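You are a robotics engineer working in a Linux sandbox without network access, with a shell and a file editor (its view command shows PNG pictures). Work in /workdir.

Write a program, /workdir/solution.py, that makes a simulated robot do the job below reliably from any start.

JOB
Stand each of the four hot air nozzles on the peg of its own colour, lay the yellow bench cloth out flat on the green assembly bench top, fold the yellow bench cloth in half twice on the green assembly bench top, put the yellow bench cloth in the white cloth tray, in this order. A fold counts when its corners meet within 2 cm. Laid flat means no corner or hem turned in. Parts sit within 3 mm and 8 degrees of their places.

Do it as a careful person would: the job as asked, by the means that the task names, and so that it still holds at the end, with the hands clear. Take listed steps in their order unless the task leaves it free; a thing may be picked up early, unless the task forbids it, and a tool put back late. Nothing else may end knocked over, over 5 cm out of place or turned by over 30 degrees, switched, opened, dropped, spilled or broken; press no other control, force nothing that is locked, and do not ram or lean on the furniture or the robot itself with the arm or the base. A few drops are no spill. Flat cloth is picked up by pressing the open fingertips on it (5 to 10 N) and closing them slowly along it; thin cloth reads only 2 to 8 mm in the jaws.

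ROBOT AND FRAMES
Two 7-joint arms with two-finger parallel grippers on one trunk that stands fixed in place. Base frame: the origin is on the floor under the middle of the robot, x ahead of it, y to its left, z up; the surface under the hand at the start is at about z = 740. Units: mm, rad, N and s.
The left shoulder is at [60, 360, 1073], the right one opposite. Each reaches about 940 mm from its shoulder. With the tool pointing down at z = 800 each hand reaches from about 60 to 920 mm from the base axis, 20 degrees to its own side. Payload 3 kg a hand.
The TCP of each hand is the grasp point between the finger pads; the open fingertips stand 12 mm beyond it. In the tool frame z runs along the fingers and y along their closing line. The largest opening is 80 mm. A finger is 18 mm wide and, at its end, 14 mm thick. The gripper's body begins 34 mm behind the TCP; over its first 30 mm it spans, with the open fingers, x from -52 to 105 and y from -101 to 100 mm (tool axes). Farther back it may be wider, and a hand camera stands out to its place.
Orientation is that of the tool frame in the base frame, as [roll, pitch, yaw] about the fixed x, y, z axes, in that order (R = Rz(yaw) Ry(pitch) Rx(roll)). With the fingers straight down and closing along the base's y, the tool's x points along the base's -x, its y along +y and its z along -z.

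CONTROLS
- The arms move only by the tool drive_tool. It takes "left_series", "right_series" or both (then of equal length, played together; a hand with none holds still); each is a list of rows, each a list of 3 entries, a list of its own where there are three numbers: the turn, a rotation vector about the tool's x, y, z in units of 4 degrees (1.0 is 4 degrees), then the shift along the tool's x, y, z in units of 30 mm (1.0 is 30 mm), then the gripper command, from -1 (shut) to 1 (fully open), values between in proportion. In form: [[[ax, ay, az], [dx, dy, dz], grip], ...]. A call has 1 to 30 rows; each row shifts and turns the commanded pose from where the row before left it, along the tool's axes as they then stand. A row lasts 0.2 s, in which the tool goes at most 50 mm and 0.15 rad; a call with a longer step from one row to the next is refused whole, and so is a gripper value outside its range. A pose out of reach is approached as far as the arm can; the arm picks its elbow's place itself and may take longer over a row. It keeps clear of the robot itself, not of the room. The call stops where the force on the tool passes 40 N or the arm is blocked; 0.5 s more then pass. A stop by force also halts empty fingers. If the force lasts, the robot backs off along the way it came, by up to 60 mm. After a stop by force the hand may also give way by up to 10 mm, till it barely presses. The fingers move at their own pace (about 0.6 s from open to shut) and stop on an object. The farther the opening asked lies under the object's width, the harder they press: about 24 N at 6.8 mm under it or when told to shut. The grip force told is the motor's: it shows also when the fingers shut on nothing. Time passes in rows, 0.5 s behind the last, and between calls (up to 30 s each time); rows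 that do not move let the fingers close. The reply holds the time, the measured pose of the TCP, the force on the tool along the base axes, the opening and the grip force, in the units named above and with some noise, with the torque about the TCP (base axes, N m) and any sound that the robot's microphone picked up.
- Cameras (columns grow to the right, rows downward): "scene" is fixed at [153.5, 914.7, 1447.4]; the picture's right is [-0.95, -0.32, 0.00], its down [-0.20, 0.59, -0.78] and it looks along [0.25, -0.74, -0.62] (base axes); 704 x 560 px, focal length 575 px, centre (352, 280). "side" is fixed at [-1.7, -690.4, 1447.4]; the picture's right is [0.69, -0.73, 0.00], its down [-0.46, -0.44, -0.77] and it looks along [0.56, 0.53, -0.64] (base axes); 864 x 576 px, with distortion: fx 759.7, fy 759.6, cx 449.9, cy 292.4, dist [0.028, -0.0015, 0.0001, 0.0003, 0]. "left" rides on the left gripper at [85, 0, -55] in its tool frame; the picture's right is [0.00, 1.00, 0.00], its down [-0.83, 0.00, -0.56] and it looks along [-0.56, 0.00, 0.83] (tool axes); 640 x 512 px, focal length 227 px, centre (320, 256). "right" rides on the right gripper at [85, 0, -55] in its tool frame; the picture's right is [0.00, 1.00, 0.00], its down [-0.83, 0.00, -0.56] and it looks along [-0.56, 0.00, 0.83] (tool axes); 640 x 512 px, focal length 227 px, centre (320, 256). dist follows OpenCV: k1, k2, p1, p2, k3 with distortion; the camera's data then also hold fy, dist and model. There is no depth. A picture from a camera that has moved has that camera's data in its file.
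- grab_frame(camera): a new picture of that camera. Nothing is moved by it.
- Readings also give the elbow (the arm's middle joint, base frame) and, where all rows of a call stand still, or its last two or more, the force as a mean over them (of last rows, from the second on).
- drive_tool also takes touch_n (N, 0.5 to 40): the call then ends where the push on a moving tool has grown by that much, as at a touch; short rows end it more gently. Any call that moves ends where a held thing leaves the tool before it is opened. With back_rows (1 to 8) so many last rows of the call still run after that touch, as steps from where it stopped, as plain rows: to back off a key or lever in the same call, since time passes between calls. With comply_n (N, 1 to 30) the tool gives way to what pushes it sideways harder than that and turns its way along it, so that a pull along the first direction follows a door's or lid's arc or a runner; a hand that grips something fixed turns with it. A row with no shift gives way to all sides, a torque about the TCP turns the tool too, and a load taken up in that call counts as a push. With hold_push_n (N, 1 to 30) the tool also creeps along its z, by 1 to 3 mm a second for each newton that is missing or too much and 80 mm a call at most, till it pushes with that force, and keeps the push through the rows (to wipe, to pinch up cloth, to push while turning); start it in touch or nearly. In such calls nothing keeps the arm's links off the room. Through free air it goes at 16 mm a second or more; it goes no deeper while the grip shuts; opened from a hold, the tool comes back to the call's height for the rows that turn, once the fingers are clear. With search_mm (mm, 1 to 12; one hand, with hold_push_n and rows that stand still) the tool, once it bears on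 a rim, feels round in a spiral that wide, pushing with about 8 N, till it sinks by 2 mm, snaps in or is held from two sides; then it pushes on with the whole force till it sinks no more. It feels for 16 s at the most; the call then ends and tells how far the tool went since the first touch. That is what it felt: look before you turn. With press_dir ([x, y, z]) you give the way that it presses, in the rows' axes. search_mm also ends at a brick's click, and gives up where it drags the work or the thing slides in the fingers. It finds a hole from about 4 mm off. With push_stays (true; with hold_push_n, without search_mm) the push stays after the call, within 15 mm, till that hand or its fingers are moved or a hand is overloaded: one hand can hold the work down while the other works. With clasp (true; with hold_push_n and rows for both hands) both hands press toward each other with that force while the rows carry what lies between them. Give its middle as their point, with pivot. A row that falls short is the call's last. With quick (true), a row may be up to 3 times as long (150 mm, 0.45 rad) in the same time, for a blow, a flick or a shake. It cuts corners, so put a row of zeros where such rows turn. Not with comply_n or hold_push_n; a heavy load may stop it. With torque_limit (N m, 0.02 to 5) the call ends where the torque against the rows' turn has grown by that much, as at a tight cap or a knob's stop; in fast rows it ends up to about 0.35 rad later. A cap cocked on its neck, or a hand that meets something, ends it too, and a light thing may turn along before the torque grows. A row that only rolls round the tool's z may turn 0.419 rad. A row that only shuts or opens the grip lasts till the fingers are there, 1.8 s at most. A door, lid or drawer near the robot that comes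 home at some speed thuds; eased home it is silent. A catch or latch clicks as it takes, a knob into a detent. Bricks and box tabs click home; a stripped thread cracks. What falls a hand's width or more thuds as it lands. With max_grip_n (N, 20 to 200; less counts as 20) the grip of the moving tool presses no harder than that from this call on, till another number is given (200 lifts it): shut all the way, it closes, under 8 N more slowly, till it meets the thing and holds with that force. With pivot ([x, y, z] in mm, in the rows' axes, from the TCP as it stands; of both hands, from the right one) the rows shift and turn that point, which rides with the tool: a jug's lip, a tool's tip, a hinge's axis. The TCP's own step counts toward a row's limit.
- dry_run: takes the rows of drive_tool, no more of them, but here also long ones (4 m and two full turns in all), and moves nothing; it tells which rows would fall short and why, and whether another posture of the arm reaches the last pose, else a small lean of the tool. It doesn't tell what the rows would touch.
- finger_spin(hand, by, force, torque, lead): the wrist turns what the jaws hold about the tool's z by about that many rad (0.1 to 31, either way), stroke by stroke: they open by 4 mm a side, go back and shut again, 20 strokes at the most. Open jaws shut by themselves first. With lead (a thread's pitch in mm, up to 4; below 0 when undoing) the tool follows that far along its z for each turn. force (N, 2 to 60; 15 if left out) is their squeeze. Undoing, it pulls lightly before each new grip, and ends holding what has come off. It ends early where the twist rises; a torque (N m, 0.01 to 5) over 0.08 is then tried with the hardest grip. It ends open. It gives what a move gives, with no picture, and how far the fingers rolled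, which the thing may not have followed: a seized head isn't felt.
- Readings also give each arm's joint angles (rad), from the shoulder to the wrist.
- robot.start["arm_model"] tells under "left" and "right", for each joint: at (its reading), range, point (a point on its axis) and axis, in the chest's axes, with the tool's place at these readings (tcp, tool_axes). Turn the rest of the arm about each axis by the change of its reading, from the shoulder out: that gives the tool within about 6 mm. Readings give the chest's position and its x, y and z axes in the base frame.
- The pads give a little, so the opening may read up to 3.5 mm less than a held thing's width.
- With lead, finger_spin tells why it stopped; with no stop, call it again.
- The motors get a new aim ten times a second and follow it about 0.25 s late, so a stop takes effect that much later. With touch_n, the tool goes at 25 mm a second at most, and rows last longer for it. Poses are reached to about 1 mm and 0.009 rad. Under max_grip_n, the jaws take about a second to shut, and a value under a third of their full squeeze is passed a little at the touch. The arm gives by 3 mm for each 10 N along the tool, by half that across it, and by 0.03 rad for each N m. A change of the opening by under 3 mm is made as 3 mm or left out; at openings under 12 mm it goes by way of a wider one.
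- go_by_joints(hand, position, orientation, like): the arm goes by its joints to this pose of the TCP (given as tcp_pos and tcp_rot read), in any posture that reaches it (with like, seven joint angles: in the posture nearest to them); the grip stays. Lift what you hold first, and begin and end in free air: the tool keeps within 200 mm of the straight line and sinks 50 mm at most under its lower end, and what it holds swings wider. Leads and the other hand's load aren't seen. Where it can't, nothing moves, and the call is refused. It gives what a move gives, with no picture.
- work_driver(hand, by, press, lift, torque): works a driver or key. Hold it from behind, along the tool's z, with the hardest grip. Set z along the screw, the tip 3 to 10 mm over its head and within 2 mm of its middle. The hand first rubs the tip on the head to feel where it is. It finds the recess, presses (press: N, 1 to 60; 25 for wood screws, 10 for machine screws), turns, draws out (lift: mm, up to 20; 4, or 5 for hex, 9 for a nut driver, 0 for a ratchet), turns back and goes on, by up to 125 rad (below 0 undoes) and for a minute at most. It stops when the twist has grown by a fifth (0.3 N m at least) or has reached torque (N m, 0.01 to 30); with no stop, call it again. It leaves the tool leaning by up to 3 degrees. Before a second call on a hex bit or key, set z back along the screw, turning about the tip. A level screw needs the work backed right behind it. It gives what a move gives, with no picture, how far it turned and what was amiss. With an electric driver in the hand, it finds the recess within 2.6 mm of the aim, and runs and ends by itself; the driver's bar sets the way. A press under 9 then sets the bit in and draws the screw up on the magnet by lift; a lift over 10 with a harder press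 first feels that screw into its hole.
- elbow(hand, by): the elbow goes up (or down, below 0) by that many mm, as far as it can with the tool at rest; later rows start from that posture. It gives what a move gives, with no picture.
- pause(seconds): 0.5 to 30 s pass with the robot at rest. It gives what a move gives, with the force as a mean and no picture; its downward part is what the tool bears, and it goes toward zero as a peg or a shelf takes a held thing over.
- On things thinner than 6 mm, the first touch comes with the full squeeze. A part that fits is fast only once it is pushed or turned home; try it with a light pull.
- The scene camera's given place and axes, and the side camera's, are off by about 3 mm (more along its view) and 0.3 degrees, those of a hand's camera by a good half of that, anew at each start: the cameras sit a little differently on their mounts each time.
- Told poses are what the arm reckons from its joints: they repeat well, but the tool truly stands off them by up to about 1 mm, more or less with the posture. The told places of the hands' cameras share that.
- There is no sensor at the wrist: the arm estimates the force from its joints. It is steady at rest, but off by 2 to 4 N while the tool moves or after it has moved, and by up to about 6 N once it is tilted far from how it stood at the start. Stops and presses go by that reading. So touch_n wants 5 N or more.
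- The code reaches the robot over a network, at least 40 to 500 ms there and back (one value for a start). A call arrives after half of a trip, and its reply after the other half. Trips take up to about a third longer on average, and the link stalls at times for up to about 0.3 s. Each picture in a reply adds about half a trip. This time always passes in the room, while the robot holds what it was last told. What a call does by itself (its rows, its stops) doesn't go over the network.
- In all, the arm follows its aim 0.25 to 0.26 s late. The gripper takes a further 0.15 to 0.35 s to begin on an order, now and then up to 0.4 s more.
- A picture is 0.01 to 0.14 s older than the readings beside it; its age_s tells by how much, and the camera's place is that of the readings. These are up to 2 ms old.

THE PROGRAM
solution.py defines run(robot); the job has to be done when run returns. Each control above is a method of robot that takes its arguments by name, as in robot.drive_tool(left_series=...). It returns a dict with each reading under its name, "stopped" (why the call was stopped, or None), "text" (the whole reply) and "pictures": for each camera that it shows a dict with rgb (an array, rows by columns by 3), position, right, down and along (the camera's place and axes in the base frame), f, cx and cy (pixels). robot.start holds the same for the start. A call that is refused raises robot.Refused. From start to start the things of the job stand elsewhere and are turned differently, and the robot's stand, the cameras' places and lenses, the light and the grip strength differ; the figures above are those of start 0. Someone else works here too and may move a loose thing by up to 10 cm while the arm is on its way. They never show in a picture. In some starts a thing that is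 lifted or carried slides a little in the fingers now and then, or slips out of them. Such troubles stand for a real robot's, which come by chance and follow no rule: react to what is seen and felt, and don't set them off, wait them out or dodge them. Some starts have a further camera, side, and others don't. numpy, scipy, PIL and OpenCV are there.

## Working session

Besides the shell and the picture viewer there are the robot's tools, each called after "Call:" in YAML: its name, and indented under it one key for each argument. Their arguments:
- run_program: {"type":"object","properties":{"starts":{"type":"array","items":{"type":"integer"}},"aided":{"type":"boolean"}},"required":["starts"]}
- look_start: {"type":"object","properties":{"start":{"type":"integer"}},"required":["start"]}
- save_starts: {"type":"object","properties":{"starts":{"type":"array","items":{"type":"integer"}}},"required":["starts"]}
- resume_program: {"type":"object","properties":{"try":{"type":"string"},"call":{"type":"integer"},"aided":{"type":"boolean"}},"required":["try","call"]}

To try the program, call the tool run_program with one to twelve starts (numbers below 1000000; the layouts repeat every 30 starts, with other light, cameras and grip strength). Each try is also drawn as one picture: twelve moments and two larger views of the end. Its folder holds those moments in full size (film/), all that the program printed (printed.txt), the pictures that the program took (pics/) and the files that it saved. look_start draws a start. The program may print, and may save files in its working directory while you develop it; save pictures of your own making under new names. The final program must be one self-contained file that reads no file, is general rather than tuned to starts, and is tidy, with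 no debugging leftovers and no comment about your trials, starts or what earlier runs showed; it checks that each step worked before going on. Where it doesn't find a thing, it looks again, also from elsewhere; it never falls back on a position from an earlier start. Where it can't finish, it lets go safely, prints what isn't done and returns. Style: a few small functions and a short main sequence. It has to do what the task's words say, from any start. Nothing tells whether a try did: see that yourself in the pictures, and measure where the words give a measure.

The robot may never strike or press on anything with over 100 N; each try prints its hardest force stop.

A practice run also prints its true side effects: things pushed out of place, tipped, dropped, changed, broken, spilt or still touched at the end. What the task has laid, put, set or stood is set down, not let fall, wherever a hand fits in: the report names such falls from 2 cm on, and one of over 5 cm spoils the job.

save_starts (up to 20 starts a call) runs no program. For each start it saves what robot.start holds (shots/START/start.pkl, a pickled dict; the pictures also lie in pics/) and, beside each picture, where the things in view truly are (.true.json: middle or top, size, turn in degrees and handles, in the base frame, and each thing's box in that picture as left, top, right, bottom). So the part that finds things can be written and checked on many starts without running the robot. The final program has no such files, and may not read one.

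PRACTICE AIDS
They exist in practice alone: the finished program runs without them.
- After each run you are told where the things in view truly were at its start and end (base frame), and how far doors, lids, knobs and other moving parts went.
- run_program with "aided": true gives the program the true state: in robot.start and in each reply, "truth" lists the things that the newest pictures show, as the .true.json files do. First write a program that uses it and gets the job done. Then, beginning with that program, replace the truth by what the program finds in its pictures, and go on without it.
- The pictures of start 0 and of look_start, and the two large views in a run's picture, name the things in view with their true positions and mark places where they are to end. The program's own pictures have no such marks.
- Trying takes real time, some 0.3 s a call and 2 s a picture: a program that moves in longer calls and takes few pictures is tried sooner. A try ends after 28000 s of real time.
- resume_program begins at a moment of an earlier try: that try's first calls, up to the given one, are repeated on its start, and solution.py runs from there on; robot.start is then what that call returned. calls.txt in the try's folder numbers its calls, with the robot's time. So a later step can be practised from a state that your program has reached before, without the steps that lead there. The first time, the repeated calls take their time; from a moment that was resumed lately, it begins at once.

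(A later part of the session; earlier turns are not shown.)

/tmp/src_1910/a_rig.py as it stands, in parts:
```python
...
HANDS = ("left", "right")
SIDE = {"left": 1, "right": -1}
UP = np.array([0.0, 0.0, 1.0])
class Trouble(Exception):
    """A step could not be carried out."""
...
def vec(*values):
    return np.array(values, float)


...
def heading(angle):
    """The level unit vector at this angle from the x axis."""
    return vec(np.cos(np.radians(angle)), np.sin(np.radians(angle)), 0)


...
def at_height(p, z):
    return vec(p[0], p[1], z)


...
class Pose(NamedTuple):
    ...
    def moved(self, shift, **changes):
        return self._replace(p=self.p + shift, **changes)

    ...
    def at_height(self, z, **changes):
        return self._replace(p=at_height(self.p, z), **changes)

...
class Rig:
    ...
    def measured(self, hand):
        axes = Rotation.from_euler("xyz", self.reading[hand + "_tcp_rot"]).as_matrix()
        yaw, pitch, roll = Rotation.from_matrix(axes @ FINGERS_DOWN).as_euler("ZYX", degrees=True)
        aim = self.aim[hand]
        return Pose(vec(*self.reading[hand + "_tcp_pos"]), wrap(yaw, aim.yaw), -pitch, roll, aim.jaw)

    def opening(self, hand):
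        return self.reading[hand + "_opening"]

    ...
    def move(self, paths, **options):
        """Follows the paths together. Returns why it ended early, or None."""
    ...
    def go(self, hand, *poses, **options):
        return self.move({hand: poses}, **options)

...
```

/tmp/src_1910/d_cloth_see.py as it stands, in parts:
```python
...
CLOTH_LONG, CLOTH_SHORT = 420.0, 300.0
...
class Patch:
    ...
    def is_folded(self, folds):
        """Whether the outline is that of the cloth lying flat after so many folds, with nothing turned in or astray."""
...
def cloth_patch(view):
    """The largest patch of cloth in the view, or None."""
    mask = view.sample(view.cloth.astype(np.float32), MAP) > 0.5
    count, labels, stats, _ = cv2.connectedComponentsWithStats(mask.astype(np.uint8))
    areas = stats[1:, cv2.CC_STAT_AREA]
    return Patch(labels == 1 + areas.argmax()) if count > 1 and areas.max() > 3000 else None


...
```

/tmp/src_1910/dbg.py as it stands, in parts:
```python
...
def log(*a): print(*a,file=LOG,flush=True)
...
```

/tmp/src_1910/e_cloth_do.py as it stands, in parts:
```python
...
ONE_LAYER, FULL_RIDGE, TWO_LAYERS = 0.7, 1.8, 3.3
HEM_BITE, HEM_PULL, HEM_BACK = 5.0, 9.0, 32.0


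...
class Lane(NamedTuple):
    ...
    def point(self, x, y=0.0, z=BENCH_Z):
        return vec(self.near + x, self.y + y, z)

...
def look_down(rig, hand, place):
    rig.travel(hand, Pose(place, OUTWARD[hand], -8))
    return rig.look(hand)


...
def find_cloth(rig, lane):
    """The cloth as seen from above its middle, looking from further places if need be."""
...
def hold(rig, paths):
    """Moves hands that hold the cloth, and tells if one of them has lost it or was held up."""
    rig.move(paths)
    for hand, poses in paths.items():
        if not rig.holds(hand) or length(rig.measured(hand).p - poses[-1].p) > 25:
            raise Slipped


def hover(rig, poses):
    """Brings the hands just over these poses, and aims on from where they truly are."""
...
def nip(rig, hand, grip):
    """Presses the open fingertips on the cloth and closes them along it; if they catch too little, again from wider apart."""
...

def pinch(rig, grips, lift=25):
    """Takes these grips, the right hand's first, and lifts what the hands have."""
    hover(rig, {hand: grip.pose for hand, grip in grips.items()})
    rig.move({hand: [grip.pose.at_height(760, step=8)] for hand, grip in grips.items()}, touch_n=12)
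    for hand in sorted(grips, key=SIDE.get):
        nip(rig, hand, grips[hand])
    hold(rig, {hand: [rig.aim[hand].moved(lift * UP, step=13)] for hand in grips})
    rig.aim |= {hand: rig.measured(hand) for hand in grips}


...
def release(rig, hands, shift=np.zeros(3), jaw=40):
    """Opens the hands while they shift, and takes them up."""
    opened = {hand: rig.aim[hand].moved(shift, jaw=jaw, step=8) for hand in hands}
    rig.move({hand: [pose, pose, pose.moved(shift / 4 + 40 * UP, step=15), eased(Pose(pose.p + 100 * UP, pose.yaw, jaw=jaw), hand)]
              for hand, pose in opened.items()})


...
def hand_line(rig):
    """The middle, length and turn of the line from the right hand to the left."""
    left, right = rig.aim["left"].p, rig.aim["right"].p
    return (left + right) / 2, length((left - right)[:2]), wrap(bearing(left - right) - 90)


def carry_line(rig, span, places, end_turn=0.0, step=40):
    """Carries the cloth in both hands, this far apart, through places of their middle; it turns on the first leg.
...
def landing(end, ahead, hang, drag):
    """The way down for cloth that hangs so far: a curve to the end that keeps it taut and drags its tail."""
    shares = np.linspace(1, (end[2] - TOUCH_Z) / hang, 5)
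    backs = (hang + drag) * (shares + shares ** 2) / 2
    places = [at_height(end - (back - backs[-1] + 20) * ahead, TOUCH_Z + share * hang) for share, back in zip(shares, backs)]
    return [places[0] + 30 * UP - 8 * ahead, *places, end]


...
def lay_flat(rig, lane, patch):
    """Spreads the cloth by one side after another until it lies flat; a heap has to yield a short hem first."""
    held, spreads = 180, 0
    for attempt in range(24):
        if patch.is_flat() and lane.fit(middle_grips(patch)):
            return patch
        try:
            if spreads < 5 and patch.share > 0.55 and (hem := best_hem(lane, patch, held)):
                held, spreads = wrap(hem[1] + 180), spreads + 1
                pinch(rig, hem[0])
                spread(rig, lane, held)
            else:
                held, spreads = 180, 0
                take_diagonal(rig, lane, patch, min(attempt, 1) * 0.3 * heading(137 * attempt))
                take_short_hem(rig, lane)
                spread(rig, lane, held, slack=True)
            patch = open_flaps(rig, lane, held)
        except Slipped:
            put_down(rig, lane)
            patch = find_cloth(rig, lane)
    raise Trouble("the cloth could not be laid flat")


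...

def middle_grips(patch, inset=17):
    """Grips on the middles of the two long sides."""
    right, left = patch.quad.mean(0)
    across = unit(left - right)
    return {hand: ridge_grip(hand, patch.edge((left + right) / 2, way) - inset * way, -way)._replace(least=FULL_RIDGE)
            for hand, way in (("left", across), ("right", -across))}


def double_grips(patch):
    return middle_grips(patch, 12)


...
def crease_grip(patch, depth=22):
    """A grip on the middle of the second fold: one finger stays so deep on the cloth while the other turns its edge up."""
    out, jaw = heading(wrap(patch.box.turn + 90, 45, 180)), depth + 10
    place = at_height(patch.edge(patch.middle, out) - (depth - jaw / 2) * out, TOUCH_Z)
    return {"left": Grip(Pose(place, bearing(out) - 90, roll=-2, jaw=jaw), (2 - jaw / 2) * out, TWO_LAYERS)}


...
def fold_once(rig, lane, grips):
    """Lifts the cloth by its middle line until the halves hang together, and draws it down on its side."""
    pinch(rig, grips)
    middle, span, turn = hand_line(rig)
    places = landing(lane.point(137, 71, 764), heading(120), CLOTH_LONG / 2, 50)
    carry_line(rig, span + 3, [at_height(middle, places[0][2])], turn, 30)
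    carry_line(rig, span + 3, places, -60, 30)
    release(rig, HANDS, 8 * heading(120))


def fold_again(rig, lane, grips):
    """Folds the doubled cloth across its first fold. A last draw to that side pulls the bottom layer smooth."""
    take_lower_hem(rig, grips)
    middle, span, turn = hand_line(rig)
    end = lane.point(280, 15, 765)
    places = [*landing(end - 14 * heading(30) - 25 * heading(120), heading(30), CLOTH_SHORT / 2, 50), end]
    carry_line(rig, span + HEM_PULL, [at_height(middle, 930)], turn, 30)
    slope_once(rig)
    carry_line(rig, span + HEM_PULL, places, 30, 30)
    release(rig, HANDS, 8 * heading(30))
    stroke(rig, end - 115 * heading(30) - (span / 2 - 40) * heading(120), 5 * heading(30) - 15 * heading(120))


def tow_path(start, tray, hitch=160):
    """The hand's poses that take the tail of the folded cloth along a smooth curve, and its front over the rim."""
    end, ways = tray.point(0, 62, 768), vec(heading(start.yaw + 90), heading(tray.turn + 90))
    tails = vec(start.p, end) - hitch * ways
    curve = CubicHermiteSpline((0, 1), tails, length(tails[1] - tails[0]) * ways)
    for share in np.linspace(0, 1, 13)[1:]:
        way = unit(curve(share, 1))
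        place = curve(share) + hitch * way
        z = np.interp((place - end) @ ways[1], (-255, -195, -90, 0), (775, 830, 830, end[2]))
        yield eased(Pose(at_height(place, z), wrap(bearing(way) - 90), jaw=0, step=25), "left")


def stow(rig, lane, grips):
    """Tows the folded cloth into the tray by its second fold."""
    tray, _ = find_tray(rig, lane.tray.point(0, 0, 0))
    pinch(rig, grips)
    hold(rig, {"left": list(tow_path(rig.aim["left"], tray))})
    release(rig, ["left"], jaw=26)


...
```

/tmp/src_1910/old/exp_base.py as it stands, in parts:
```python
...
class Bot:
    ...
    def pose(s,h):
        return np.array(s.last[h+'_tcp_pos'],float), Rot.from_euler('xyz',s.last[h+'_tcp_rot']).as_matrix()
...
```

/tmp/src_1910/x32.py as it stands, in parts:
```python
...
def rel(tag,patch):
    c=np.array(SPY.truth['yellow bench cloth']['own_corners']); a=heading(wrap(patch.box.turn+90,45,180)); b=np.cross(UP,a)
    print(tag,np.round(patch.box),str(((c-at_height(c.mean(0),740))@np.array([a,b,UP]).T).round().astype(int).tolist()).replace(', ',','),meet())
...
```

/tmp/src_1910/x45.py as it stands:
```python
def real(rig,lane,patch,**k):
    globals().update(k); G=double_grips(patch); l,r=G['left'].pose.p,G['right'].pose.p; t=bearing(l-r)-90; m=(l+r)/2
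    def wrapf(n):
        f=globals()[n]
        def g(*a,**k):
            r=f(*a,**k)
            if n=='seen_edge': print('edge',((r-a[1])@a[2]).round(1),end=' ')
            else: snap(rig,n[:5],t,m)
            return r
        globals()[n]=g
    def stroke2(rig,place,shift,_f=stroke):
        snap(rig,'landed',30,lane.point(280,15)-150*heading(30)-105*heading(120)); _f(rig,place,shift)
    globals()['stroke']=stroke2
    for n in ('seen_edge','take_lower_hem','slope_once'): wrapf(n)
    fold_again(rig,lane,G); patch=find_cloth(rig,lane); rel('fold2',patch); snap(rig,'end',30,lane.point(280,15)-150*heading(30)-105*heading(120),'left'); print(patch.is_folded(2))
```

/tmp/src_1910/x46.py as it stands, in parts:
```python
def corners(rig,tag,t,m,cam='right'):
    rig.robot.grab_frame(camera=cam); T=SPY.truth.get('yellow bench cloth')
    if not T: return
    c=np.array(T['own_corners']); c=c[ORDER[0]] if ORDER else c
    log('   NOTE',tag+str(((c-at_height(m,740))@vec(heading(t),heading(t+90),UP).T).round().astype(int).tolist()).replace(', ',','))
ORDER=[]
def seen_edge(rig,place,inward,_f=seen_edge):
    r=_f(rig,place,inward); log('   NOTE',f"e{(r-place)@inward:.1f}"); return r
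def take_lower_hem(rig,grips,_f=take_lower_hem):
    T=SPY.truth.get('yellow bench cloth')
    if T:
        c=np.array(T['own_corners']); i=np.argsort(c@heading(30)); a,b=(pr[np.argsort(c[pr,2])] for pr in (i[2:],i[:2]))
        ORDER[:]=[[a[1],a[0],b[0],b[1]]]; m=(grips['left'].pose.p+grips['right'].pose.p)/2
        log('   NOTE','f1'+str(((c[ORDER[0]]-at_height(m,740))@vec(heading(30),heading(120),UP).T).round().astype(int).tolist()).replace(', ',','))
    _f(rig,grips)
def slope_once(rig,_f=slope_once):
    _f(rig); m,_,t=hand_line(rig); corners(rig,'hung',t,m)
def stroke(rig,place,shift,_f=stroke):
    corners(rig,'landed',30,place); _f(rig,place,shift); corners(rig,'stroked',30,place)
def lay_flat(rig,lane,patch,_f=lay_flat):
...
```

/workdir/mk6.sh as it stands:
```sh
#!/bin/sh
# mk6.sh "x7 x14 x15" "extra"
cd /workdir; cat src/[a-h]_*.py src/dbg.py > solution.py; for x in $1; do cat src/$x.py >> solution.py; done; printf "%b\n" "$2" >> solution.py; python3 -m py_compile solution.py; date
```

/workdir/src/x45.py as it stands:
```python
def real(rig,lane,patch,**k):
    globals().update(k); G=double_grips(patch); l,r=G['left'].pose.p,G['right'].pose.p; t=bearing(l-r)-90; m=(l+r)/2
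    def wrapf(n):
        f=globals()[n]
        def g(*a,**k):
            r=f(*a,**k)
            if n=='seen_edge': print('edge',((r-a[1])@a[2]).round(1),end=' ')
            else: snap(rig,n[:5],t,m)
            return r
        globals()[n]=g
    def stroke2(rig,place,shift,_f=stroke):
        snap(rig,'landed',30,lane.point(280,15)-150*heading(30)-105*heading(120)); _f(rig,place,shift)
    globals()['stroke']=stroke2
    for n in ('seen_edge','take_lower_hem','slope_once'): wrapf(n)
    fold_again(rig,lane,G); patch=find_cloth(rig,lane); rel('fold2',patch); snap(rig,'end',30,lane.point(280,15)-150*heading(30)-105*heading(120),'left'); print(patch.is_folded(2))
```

View /workdir/view/a.png

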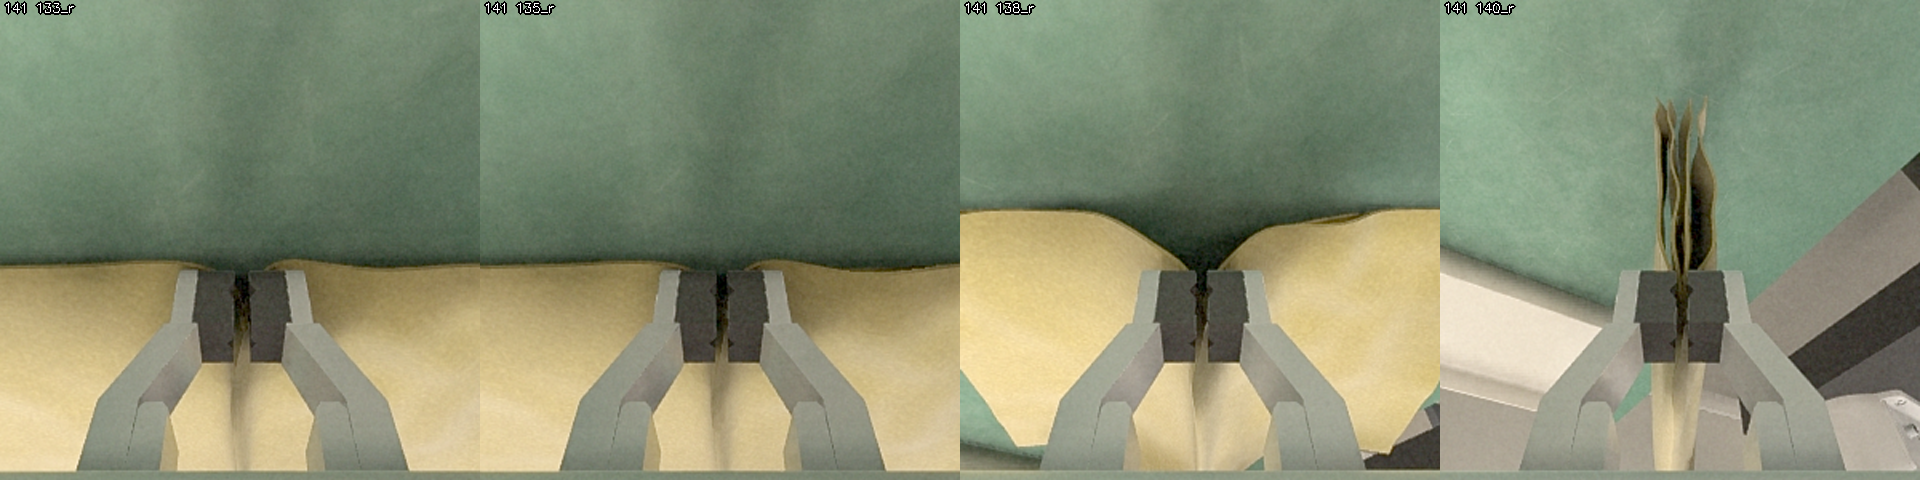

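```bash
cd /workdir; python3 - <<'EOF'
import re
s=open('src/e_cloth_do.py').read()
def cut(name):
    global s
    s,n=re.subn(r'def '+name+r'\(.*?\n\n\n','',s,count=1,flags=re.S); assert n
for n in ('seen_edge','take_lower_hem','slope_once','stroke','fold_again','double_grips','middle_grips','pinch'): 
    pass
for n in ('seen_edge','take_lower_hem','slope_once','stroke'): cut(n)
s=s.replace("HEM_BITE, HEM_PULL, HEM_BACK = 5.0, 9.0, 32.0\n","")
s=s.replace('''def pinch(rig, grips, lift=25):
    """Takes these grips, the right hand's first, and lifts what the hands have."""
    hover(rig, {hand: grip.pose for hand, grip in grips.items()})
    rig.move({hand: [grip.pose.at_height(760, step=8)] for hand, grip in grips.items()}, touch_n=12)
    for hand in sorted(grips, key=SIDE.get):
        nip(rig, hand, grips[hand])
    hold(rig, {hand: [rig.aim[hand].moved(lift * UP, step=13)] for hand in grips})
    rig.aim |= {hand: rig.measured(hand) for hand in grips}
''','''def approach(rig, grips):
    hover(rig, {hand: grip.pose for hand, grip in grips.items()})
    rig.move({hand: [grip.pose.at_height(760, step=8)] for hand, grip in grips.items()}, touch_n=12)


def lift(rig, hands, z=780):
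    hold(rig, {hand: [rig.aim[hand].at_height(z, step=13)] for hand in hands})
    rig.aim |= {hand: rig.measured(hand) for hand in hands}


def pinch(rig, grips):
    """Takes these grips, the right hand's first, and lifts what the hands have."""
    approach(rig, grips)
    for hand in sorted(grips, key=SIDE.get):
        nip(rig, hand, grips[hand])
    lift(rig, grips)
''')
s=s.replace('''def middle_grips(patch, inset=17):''','''def middle_grips(patch, inset=17, jaw=40):''').replace("- inset * way, -way)._replace","- inset * way, -way, jaw)._replace")
s=s.replace('''    return middle_grips(patch, 12)
''','''    return {"left": middle_grips(patch, 12, 46)["left"], "right": middle_grips(patch, 10, 50)["right"]}
''')
s=s.replace("lane.point(137, 71, 764)","lane.point(160, 62, 764)")
a=s.index('def fold_again'); b=s.index('def tow_path')
s=s[:a]+'''def pinch_both_hems(rig, grips, lead=8):
    """Takes the fold with the left hand and the two loose hems with the right, and returns the hands' span.

    The lower hem follows the closing fingers only while it slides, so the left hand tows the cloth as they close."""
    inward = heading(grips["right"].pose.yaw)
    approach(rig, grips)
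    rig.go("right", *[rig.aim["right"]] * 5, hold_push_n=12)
    nip(rig, "left", grips["left"])
    hold(rig, {"left": [rig.aim["left"].moved(12 * UP, step=13)]})
    left, right = rig.aim["left"], rig.aim["right"]
    rig.move({"left": [left.moved((20 * row + lead * min(row / 2, 1)) * inward) for row in range(1, 5)],
              "right": [right.moved(20 * row * inward, jaw=right.jaw * (row == 1)) for row in range(1, 5)]})
    rig.go("right", *[rig.aim["right"].moved(3 * UP, jaw=0)] * 6)
    lift(rig, HANDS)
    return hand_line(rig)[1] - lead


def fold_again(rig, lane, grips):
    """Folds the doubled cloth across its first fold in the same way."""
    span = pinch_both_hems(rig, grips) + 3
    middle, _, turn = hand_line(rig)
    places = landing(lane.point(280, 15, 765), heading(30), CLOTH_SHORT / 2, 50)
    carry_line(rig, span, [at_height(middle, places[0][2])], turn, 30)
    carry_line(rig, span, places, 30, 30)
    release(rig, HANDS, 8 * heading(30))


'''+s[b:]
open('src/e_cloth_do.py','w').write(s)
open('src/x46.py','w').write('''def corners(rig,tag,t,m,cam='right'):
    rig.robot.grab_frame(camera=cam); T=SPY.truth.get('yellow bench cloth')
    if not T: return
    c=np.array(T['own_corners']); c=c[ORDER[0]] if ORDER else c
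    log('   NOTE',tag+str(((c-at_height(m,740))@vec(heading(t),heading(t+90),UP).T).round().astype(int).tolist()).replace(', ',','))
ORDER=[]
def pinch_both_hems(rig,grips,_f=pinch_both_hems):
    T=SPY.truth.get('yellow bench cloth')
    if T:
        c=np.array(T['own_corners']); i=np.argsort(c@heading(30)); a,b=(pr[np.argsort(c[pr,2])] for pr in (i[2:],i[:2]))
        ORDER[:]=[[a[1],a[0],b[0],b[1]]]; m=(grips['left'].pose.p+grips['right'].pose.p)/2
        log('   NOTE','f1'+str(((c[ORDER[0]]-at_height(m,740))@vec(heading(30),heading(120),UP).T).round().astype(int).tolist()).replace(', ',','))
    r=_f(rig,grips); log('   NOTE',f"tow l{rig.opening('left')} r{rig.opening('right')}"); m,_,t=hand_line(rig); corners(rig,'got',t,m); return r
def lay_flat(rig,lane,patch,_f=lay_flat):
    LAID.append(1)
    if len(LAID)>MAXF: raise Trouble('enough')
    return _f(rig,lane,patch)
LAID=[]; MAXF=2
''')
open('src/x45.py','w').write('''def real(rig,lane,patch,**k):
    globals().update(k)
    fold_again(rig,lane,double_grips(patch)); patch=find_cloth(rig,lane); rel('fold2',patch); print(patch.is_folded(2))
    stow(rig,lane,crease_grip(patch)); patch=cloth_patch(look_down(rig,'left',lane.tray.point(0,0,1100))); rel('tray',patch)
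''')
EOF
rm -rf lock/*; ./mk6.sh "x7 x14 x21 x32 x45 x46" "V=[(real,{})]"
```

```text
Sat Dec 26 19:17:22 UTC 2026
```

Call:
resume_program:
  try: "088_start3"
  call: 94
  aided: true

```text
start 3: the program ran to its end; ended at 281 s after 25 calls; force stops 0; side effects: none; picture: runs/142_start3/film.png
truly, at the start (base frame, mm): fine nozzle middle [532.0, -395.0, 769.0], turned 90.0 degrees; small nozzle middle [430.0, -433.0, 751.0], turned 159.0 degrees; medium nozzle middle [526.0, -256.0, 769.0], turned -178.0 degrees; wide nozzle middle [398.0, -306.0, 752.0], turned 128.0 degrees; yellow bench cloth middle [518.0, 77.0, 763.0], its own corners [[576.0, 89.0, 741.0], [587.0, 11.0, 757.0], [440.0, 18.0, 742.0], [519.0, 198.0, 741.0]], 16% lying open; green assembly bench top top [700.0, 60.0, 740.0], turned -90.0 degrees; white cloth tray top [596.0, 397.0, 744.0], turned 88.0 degrees; nozzle rack middle [585.0, -300.0, 760.0], turned -90.0 degrees; nozzle panel middle [535.0, -300.0, 744.0], turned -90.0 degrees; cloth tray middle [596.0, 397.0, 755.0], turned -92.0 degrees
truly, at the end (base frame, mm): fine nozzle middle [532.0, -395.0, 769.0], turned 90.0 degrees; small nozzle middle [430.0, -433.0, 751.0], turned 159.0 degrees; medium nozzle middle [526.0, -256.0, 769.0], turned -178.0 degrees; wide nozzle middle [398.0, -306.0, 752.0], turned 128.0 degrees; yellow bench cloth middle [596.0, 398.0, 748.0], its own corners [[692.0, 325.0, 751.0], [694.0, 328.0, 746.0], [698.0, 332.0, 745.0], [693.0, 324.0, 753.0]], 26% lying open; green assembly bench top top [700.0, 60.0, 740.0], turned -90.0 degrees; white cloth tray top [596.0, 397.0, 744.0], turned 88.0 degrees; nozzle panel middle [535.0, -300.0, 744.0], turned -90.0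 degrees; nozzle rack middle [585.0, -300.0, 760.0], turned -90.0 degrees; cloth tray middle [596.0, 397.0, 755.0], turned -92.0 degrees
real {}
fold2 [219. 155. -61.] [[-4,1,4],[1,1,1],[8,-2,1],[-4,0,7]] meet [3, 6, 7, 8, 13, 13]
True
tray [214. 153.  -2.] [[-2,2,11],[1,0,6],[5,-4,5],[-3,1,13]] meet [2, 6, 6, 8, 11, 12]
```

```bash
cd /workdir; grep NOTE runs/142_start3/log.txt
```

```text
   NOTE f1[[151,-102,8],[151,-99,3],[-147,-95,1],[-145,-99,3]]
   NOTE l3.0
   NOTE tow l3.0 r4.9
   NOTE got[[128,-102,8],[130,-98,3],[-126,-99,1],[-122,-102,3]]
   NOTE l4.1
```

```bash
cd /workdir; cp -r src /tmp/src_1922; ./mk6.sh "x7 x14 x46" "CAP=950; MAXF=3"; python3 mock2.py x7 x14 2>&1 | tail -5
```

```text
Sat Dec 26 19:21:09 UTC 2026
372 78 180 2 {'l': ([405.0, 212.0], -90, [765.0, 212.0], -90), 'r': ([405.0, -56.0], 90, [765.0, -56.0], 90)} {'l': 765, 'r': 813} 20 101
372 78 90 2 {'l': ([778.0, 197.0], 0, [783.0, -38.0], 0), 'r': ([390.0, 197.0], 0, [395.0, -38.0], 0)} {'l': 827, 'r': 792} 19 106
372 78 -90 2 {'l': ([390.0, -41.0], 0, [395.0, 194.0], 0), 'r': ([778.0, -41.0], 0, [783.0, 194.0], 0)} {'l': 733, 'r': 913} 19 99
g {'l': 827, 'r': 610}; g {'l': 592, 'r': 749}; g {'l': 663}; {'left': -90, 'right': 90}
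the cloth could not be laid flat
```

Call:
run_program:
  starts: [1,5,11,14]
  aided: true

```text
start 1: the program ran to its end; ended at 973 s after 363 calls; force stops 1, the hardest at 40 N; side effects: none; picture: runs/143_start1/film.png
truly, at the start (base frame, mm): fine nozzle middle [445.0, -275.0, 769.0], turned -131.0 degrees; small nozzle middle [525.0, -153.0, 751.0], turned 10.0 degrees; medium nozzle middle [432.0, -446.0, 751.0], turned 22.0 degrees; wide nozzle middle [495.0, -309.0, 769.0], turned 55.0 degrees; yellow bench cloth middle [530.0, 33.0, 761.0], its own corners [[588.0, 73.0, 741.0], [611.0, -3.0, 754.0], [488.0, -30.0, 763.0], [553.0, 161.0, 741.0]], 18% lying open; green assembly bench top top [700.0, 60.0, 740.0], turned -90.0 degrees; white cloth tray top [619.0, 380.0, 744.0], turned 87.0 degrees; nozzle rack middle [585.0, -300.0, 760.0], turned -90.0 degrees; nozzle panel middle [535.0, -300.0, 744.0], turned -90.0 degrees; cloth tray middle [619.0, 380.0, 755.0], turned -93.0 degrees
truly, at the end (base frame, mm): fine nozzle middle [586.0, -232.0, 781.0], turned -136.0 degrees; small nozzle middle [584.0, -276.0, 781.0], turned -18.0 degrees; medium nozzle middle [581.0, -319.0, 781.0], turned -77.0 degrees; wide nozzle middle [580.0, -364.0, 781.0], turned 13.0 degrees; yellow bench cloth middle [600.0, 41.0, 742.0], its own corners [[397.0, -104.0, 745.0], [395.0, 135.0, 758.0], [803.0, 142.0, 743.0], [803.0, -89.0, 746.0]], 90% lying open; green assembly bench top top [700.0, 60.0, 740.0], turned -90.0 degrees; white cloth tray top [619.0, 380.0, 744.0], turned 87.0 degrees; nozzle panel middle [535.0, -300.0, 744.0], turned -90.0 degrees; nozzle rack middle [579.0, -297.0, 760.0], turned -92.0 degrees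; cloth tray middle [619.0, 380.0, 755.0], turned -93.0 degrees
Not done: folding the cloth and putting it in the tray (cap).

start 5: the program ran to its end; ended at 957 s after 398 calls; force stops 0; side effects: none; picture: runs/143_start5/film.png
truly, at the start (base frame, mm): fine nozzle middle [493.0, -323.0, 769.0], turned -90.0 degrees; small nozzle middle [484.0, -154.0, 751.0], turned -140.0 degrees; medium nozzle middle [510.0, -449.0, 751.0], turned -5.0 degrees; wide nozzle middle [394.0, -311.0, 752.0], turned -39.0 degrees; yellow bench cloth middle [519.0, 67.0, 762.0], its own corners [[580.0, 84.0, 741.0], [599.0, 10.0, 750.0], [460.0, 23.0, 742.0], [566.0, 176.0, 762.0]], 18% lying open; green assembly bench top top [700.0, 60.0, 740.0], turned -90.0 degrees; white cloth tray top [644.0, 396.0, 744.0], turned 83.0 degrees; nozzle rack middle [585.0, -300.0, 760.0], turned -90.0 degrees; nozzle panel middle [535.0, -300.0, 744.0], turned -90.0 degrees; cloth tray middle [644.0, 396.0, 755.0], turned -97.0 degrees
truly, at the end (base frame, mm): fine nozzle middle [588.0, -234.0, 781.0], turned -69.0 degrees; small nozzle middle [589.0, -279.0, 781.0], turned -42.0 degrees; medium nozzle middle [589.0, -323.0, 781.0], turned 13.0 degrees; wide nozzle middle [588.0, -366.0, 781.0], turned 15.0 degrees; yellow bench cloth middle [606.0, 33.0, 744.0], its own corners [[595.0, -87.0, 741.0], [593.0, -89.0, 748.0], [592.0, -89.0, 753.0], [611.0, -82.0, 742.0]], 26% lying open; green assembly bench top top [700.0, 60.0, 740.0], turned -90.0 degrees; white cloth tray top [644.0, 396.0, 744.0], turned 83.0 degrees; nozzle panel middle [535.0, -300.0, 744.0], turned -90.0 degrees; nozzle rack middle [585.0, -300.0, 760.0], turned -90.0 degrees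; cloth tray middle [644.0, 396.0, 755.0], turned -97.0 degrees
Not done: folding the cloth and putting it in the tray (cap).

start 11: the program ran to its end; ended at 968 s after 361 calls; force stops 0; side effects: none; picture: runs/143_start11/film.png
truly, at the start (base frame, mm): fine nozzle middle [403.0, -443.0, 769.0], turned 148.0 degrees; small nozzle middle [417.0, -307.0, 769.0], turned 101.0 degrees; medium nozzle middle [466.0, -490.0, 769.0], turned 43.0 degrees; wide nozzle middle [398.0, -396.0, 769.0], turned -169.0 degrees; yellow bench cloth middle [520.0, 18.0, 762.0], its own corners [[569.0, 33.0, 741.0], [596.0, -42.0, 759.0], [459.0, -25.0, 741.0], [545.0, 139.0, 763.0]], 16% lying open; green assembly bench top top [650.0, -40.0, 740.0], turned -90.0 degrees; white cloth tray top [536.0, 283.0, 744.0], turned 98.0 degrees; nozzle rack middle [535.0, -400.0, 760.0], turned -90.0 degrees; nozzle panel middle [485.0, -400.0, 744.0], turned -90.0 degrees; cloth tray middle [536.0, 283.0, 755.0], turned -82.0 degrees
truly, at the end (base frame, mm): fine nozzle middle [540.0, -335.0, 781.0], turned 148.0 degrees; small nozzle middle [541.0, -379.0, 781.0], turned -171.0 degrees; medium nozzle middle [540.0, -422.0, 781.0], turned 131.0 degrees; wide nozzle middle [542.0, -467.0, 781.0], turned -167.0 degrees; yellow bench cloth middle [526.0, -46.0, 765.0], its own corners [[556.0, -78.0, 747.0], [495.0, -30.0, 758.0], [456.0, -21.0, 749.0], [497.0, -113.0, 741.0]], 13% lying open; green assembly bench top top [650.0, -40.0, 740.0], turned -90.0 degrees; white cloth tray top [536.0, 283.0, 744.0], turned 98.0 degrees; nozzle rack middle [537.0, -400.0, 760.0], turned -89.0 degrees; nozzle panel middle [485.0, -400.0, 744.0], turned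 -90.0 degrees; cloth tray middle [536.0, 283.0, 755.0], turned -82.0 degrees
Not done: folding the cloth and putting it in the tray (cap).

start 14: the program ran to its end; ended at 1001 s after 391 calls; force stops 1, the hardest at 40 N; side effects: none; picture: runs/143_start14/film.png
truly, at the start (base frame, mm): fine nozzle middle [400.0, -265.0, 751.0], turned -72.0 degrees; small nozzle middle [471.0, -100.0, 751.0], turned 58.0 degrees; medium nozzle middle [469.0, -327.0, 769.0], turned 75.0 degrees; wide nozzle middle [464.0, -207.0, 769.0], turned 54.0 degrees; yellow bench cloth middle [619.0, 97.0, 764.0], its own corners [[696.0, 117.0, 741.0], [702.0, 44.0, 752.0], [562.0, 46.0, 741.0], [674.0, 203.0, 756.0]], 17% lying open; green assembly bench top top [700.0, 110.0, 740.0], turned -90.0 degrees; white cloth tray top [608.0, 439.0, 744.0], turned 72.0 degrees; nozzle rack middle [585.0, -250.0, 760.0], turned -90.0 degrees; nozzle panel middle [535.0, -250.0, 744.0], turned -90.0 degrees; cloth tray middle [608.0, 439.0, 755.0], turned -108.0 degrees
truly, at the end (base frame, mm): fine nozzle middle [586.0, -188.0, 781.0], turned -44.0 degrees; small nozzle middle [586.0, -232.0, 781.0], turned -106.0 degrees; medium nozzle middle [587.0, -275.0, 781.0], turned 75.0 degrees; wide nozzle middle [586.0, -319.0, 781.0], turned 144.0 degrees; yellow bench cloth middle [568.0, 85.0, 743.0], its own corners [[784.0, 219.0, 741.0], [744.0, -71.0, 754.0], [406.0, -64.0, 743.0], [424.0, 218.0, 744.0]], 85% lying open; green assembly bench top top [700.0, 110.0, 740.0], turned -90.0 degrees; white cloth tray top [608.0, 439.0, 744.0], turned 72.0 degrees; nozzle panel middle [535.0, -250.0, 744.0], turned -90.0 degrees; nozzle rack middle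 [582.0, -253.0, 760.0], turned -90.0 degrees; cloth tray middle [608.0, 439.0, 755.0], turned -108.0 degrees
Not done: folding the cloth and putting it in the tray (cap).
```

```bash
cd /workdir; python3 cs.py '143*' | cut -c1-700
```

```text
== 143_start1
 rack_nozzles put_cloth_away lane (372.0,34.2,Tray(618.5,376.1,-3.4))
#149 [195,153,-68] mid [527,50] A23909 0.18 diagonal r4.8 r l2.4 l220 r2.4 r402 short_hem l3.3 spread:180
#197 [394,280,0.0] mid [596,39] A97836 0.78 s:26
#201 [417,278,-1] mid [585,40] A103615 blunt -23/5/15/4 flaw 44/51/16/50 0.82 r2.4 l2.7 spread:-90
#213 [428,273,-1] mid [590,42] A111576 blunt -1/5/-3/24 flaw 52/35/31/8 0.89 s:26 s:26 s:26
#223 [422,303,-0.5] mid [589,27] A123907 blunt -1/5/2/24 flaw 28/5/33/6 L [413,390] W [296,288] []  meet [269,295,384,408,460,510] 0.98 s:23
#227 [422,304,-0.2] mid [590,27] A124430 blunt -1/5/2/8 flaw 12/5/10/9 L [411,414] W [296,286] [0]  meet [286,295,404,408,487,510] 0.99 r3.0 F#231 l0.9* spread:0
#240 [393,205,10] mid [531,-75] A50272 0.39 s:26
#246 [389,213,7] mid [543,-60] A50241 0.39 diagonal r3.3 r l3.0 l342 r9.9* r331 short_hem l3.0 spread:180
#291 [380,255,-7] mid [566,19] A76015 0.59 s:26
#295 [384,248,-9] mid [563,19] A77193 0.6 r3.0 l2.4 spread:-90
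#307 [409,268,-0.0] mid [607,53] A93133 0.74 s:26
#313 [397,303,-2] mid [600,34] A108188 blunt -1/9/11/2 flaw 48/25/55/49 0.85 r2.4 l2.7 spread:0
#325 [391,297,-6] mid [592,55] A111806 blunt 2/5/3/14 flaw 14/18/72/33 0.89 s:26 s:26
#334 [423,298,-6] mid [610,54] A122441 blunt 1/6/8/11 flaw 22/19/21/8 L [410,404] W [284,281] []  meet [283,283,405,410,494,499] 0.98 s:26 s:18 s:26 s:18
#346 [423,301,-6] mid [621,58] A123849 blunt 1/2/6/15 flaw 18/11/17/5 L [412,410] W [287,285] []  meet [285,286,410,412,496,504] 0.99 r2.7** l2.4 spread:90
#361 [422,273,1] mid [599,27] A112017 blunt 2/3/13/-2 flaw 42/35/5/14 0.9 withdraw
   [3189] #363 t=973.3 driv
== 143_start11
 rack_nozzles put_cloth_away lane (350,-66.7,Tray(534.8,281.6,7.7))
#98 [209,160,-89] mid [518,24] A21502 0.16 diagonal l2.0 l r2.7 r375 short_hem r4.8 spread:180
#129 [382,270,-74] mid [503,-74] A78449 0.61 s:26
#135 [389,266,-81] mid [499,-75] A78529 0.61 diagonal l5.3 l r3.2 r330 l6.0 l381 short_hem r2.7 spread:180
#179 [382,252,3] mid [528,-67] A62663 L [385,352] W [235,70] []  meet [171,202,233,290,356,358] 0.5 s:26
#187 [404,252,-5] mid [518,-71] A65918 L [417,354] W [238,69] []  meet [173,204,233,332,354,411] 0.52 diagonal r4.1 r l3.1 l369 short_hem r3.1 spread:180
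#221 [405,262,5] mid [546,-76] A80881 0.64 s:26
#230 [424,245,4] mid [530,-78] A87260 0.69 r2.4 l2.9 spread:90
#242 [424,274,0.6] mid [572,-81] A110503 blunt 5/-2/4/-1 flaw 32/33/13/8 0.87 s:26 s:26 s:26
#250 [421,305,0.3] mid [571,-66] A123249 blunt 3/1/2/1 flaw 5/5/19/8 L [417,404] W [296,295] []  meet [293,294,403,415,502,505] 0.97 smooth
#255 [422,303,0.5] mid [599,-66] A125277 blunt 4/2/-1/4 flaw 3/5/10/7 L [416,417] W [293,293] [0] FLAT meet [291,292,415,416,504,511] 0.98 fold_once r3.1 l2.7
#266 [308,215,30] mid [555,-82] A64311 L [303,298] W [208,204] [1]  meet [8,9,289,295,296,302] 0.51 fold_again f1[[154,-96,3],[147,-100,3],[-142,-98,1],[-148,-100,7]] l3.4* tow l3.2 r2.9 got[[137,-95,3],[127,-98,3],[-128,-100,1],[-129,-102,9]]
#282 [235,209,-59] mid [567,-76] A38006 0.3 diagonal r3.7 r l3.7 l352 short_hem r2.7 spread:180 lost#307 SLIP#307[hold<carry_line<spread<lay_flat]
#316 [187,165,-83] mid [542,-60] A25187 0.19 diagonal l7.1* l SLIP#331[trail<take_diagonal<lay_flat]
#338 [166,159,31] mid [512,-73] A21158 0.16 diagonal r3.7 r larm SLIP#352[hover<approach<pinch<pinch<take_tip<take_tip<take_diagonal<lay_flat] larm
#359 [176,129,24] mid [528,-49] A17028 0.13 withdraw
   [3486] #361 t=968.2 driv
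== 143_start14
 rack_nozzles put_cloth_away lane (372.0,77.3,Tray(607.1,440.8,-18.4))
#147 [184,164,23] mid [620,104] A21980 0.17 diagonal F#150 l2.0 l r3.0 r361 short_hem l3.3 spread:180
#178 [409,296,-8] mid [599,67] A100211 blunt -24/3/4/3 flaw 15/84/37/54 0.8 s:26
#182 [410,296,-8] mid [599,67] A100214 blunt -24/2/3/3 flaw 15/86/37/51 0.8 r6.3* l2.5 spread:-90
#195 [410,275,0.8] mid [590,87] A104182 blunt -4/7/-2/2 flaw 30/77/41/29 0.83 s:26 s:26 s:26
#205 [408,305,3] mid [587,64] A115566 blunt -1/7/-1/2 flaw 5/44/42/37 0.92 s:26 s:26 s:26 s:26
#218 [416,301,2] mid [581,70] A117482 blunt 0/0/-1/1 flaw 3/35/20/27 0.93 smooth
#223 [417,305,3] mid [607,70] A120994 blunt 0/4/3/-1 flaw 2/6/10/27 0.96 r2.9 l4.2 spread:-180
#235 [394,302,-0.5] mid [603,72] A117356 blunt 2/1/2/7 flaw 9/3/37/28 0.94 s:26 s:26
#243 [423,301,-0.9] mid [588,73] A125914 blunt 5/3/2/7 flaw 7/7/7/8 L [416,413] W [290,293] [0] FLAT meet [288,293,415,416,503,511] 1.0 fold_once r3.0 l3.0
#255 [307,215,30] mid [572,62] A64468 L [304,302] W [209,203] [1]  meet [6,8,288,292,296,300] 0.51 fold_again f1[[143,-101,3],[151,-99,2],[-146,-98,8],[-149,-102,11]] l3.6 tow l3.5 r2.8 got[[125,-100,3],[134,-99,2],[-126,-100,9],[-128,-102,11]]
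#270 [249,225,-59] mid [580,70] A41140 0.32 diagonal r2.9 r l2.6* l336 r3.1 r345 short_hem l3.0 spread:180 lost#310 SLIP#311[hold<carry_line<spread<lay_flat]
#318 [421,148,-10] mid [646,196] A45119 0.36 diagonal l7.6* l r3.9 r355 short_hem l3.0 spread:180
#352 [427,254,13] mid [556,94] A69010 L [404,361] W [255,41] []  meet [230,230,258,284,344,435] 0.55 s:26
#356 [427,258,13] mid [555,94] A69514 L [405,362] W [260,40] []  meet [228,230,262,290,347,434] 0.55 diagonal r2.8 r l2.9 l379 short_hem l2.8 spread:180
#389 [391,303,-3] mid [585,92] A106998 blunt -6/2/-2/2 flaw 6/20/37/93 0.85 withdraw
   [3341] #391 t=1001.3 dri
== 143_start5
 rack_nozzles lost#120 lost#180 put_cloth_away lane (375.0,41.1,Tray(644.3,396.8,-6.9))
#237 [185,176,17] mid [510,68] A22861 0.18 diagonal l2.5 l r2.9 r342 l3.1 l378 short_hem l2.5** spread:180
#282 [393,262,-1] mid [596,44] A88549 0.72 s:26
#286 [393,262,-1] mid [596,44] A88885 0.72 r3.1 l2.7 spread:-90
#298 [395,270,-1] mid [609,55] A92828 0.75 s:26
#304 [395,270,-1] mid [610,53] A94547 0.77 r4.8 l2.5** spread:-180
#318 [393,258,-3] mid [610,30] A96161 0.78 s:26
#322 [392,258,-3] mid [608,30] A96232 0.77 r2.3 l2.5 spread:-90
#334 [382,274,-2] mid [607,43] A97138 0.79 s:26
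#340 [384,308,1] mid [601,16] A109173 blunt -4/17/1/3 flaw 7/13/73/56 0.88 r2.5 l2.9 spread:-180
#352 [388,303,-0.2] mid [603,40] A113551 blunt 0/0/-1/9 flaw 9/6/43/38 0.91 s:26 s:26
#361 [417,301,-0.5] mid [588,40] A122382 blunt 3/2/-1/9 flaw 8/11/14/7 L [412,409] W [286,290] [0]  meet [289,292,411,417,505,506] 0.99 s:18
#365 [418,302,-0.5] mid [589,40] A122750 blunt 3/1/-1/5 flaw 3/11/8/7 L [411,411] W [287,295] [0]  meet [292,295,411,417,506,508] 0.99 smooth
#370 [418,298,0.6] mid [618,40] A122887 blunt 3/1/2/4 flaw 6/7/8/6 L [412,410] W [290,291] [0] FLAT meet [295,295,415,417,509,511] 1.0 fold_once r2.7 l2.3
#381 [301,212,29] mid [576,31] A62860 L [297,296] W [204,200] [1]  meet [4,6,292,293,298,299] 0.51 fold_again f1[[146,-99,2],[152,-97,1],[-146,-94,8],[-147,-97,11]] l2.3 tow l2.3 r4.2 got[[125,-97,2],[131,-95,1],[-127,-97,8],[-125,-96,11]]
#396 [214,153,-59] mid [604,32] A32051 L [208,202] W [143,147] [2]  meet [5,8,13,17,20,23] 0.26 withdraw
   [2846] #398 t=956.8 driv
```

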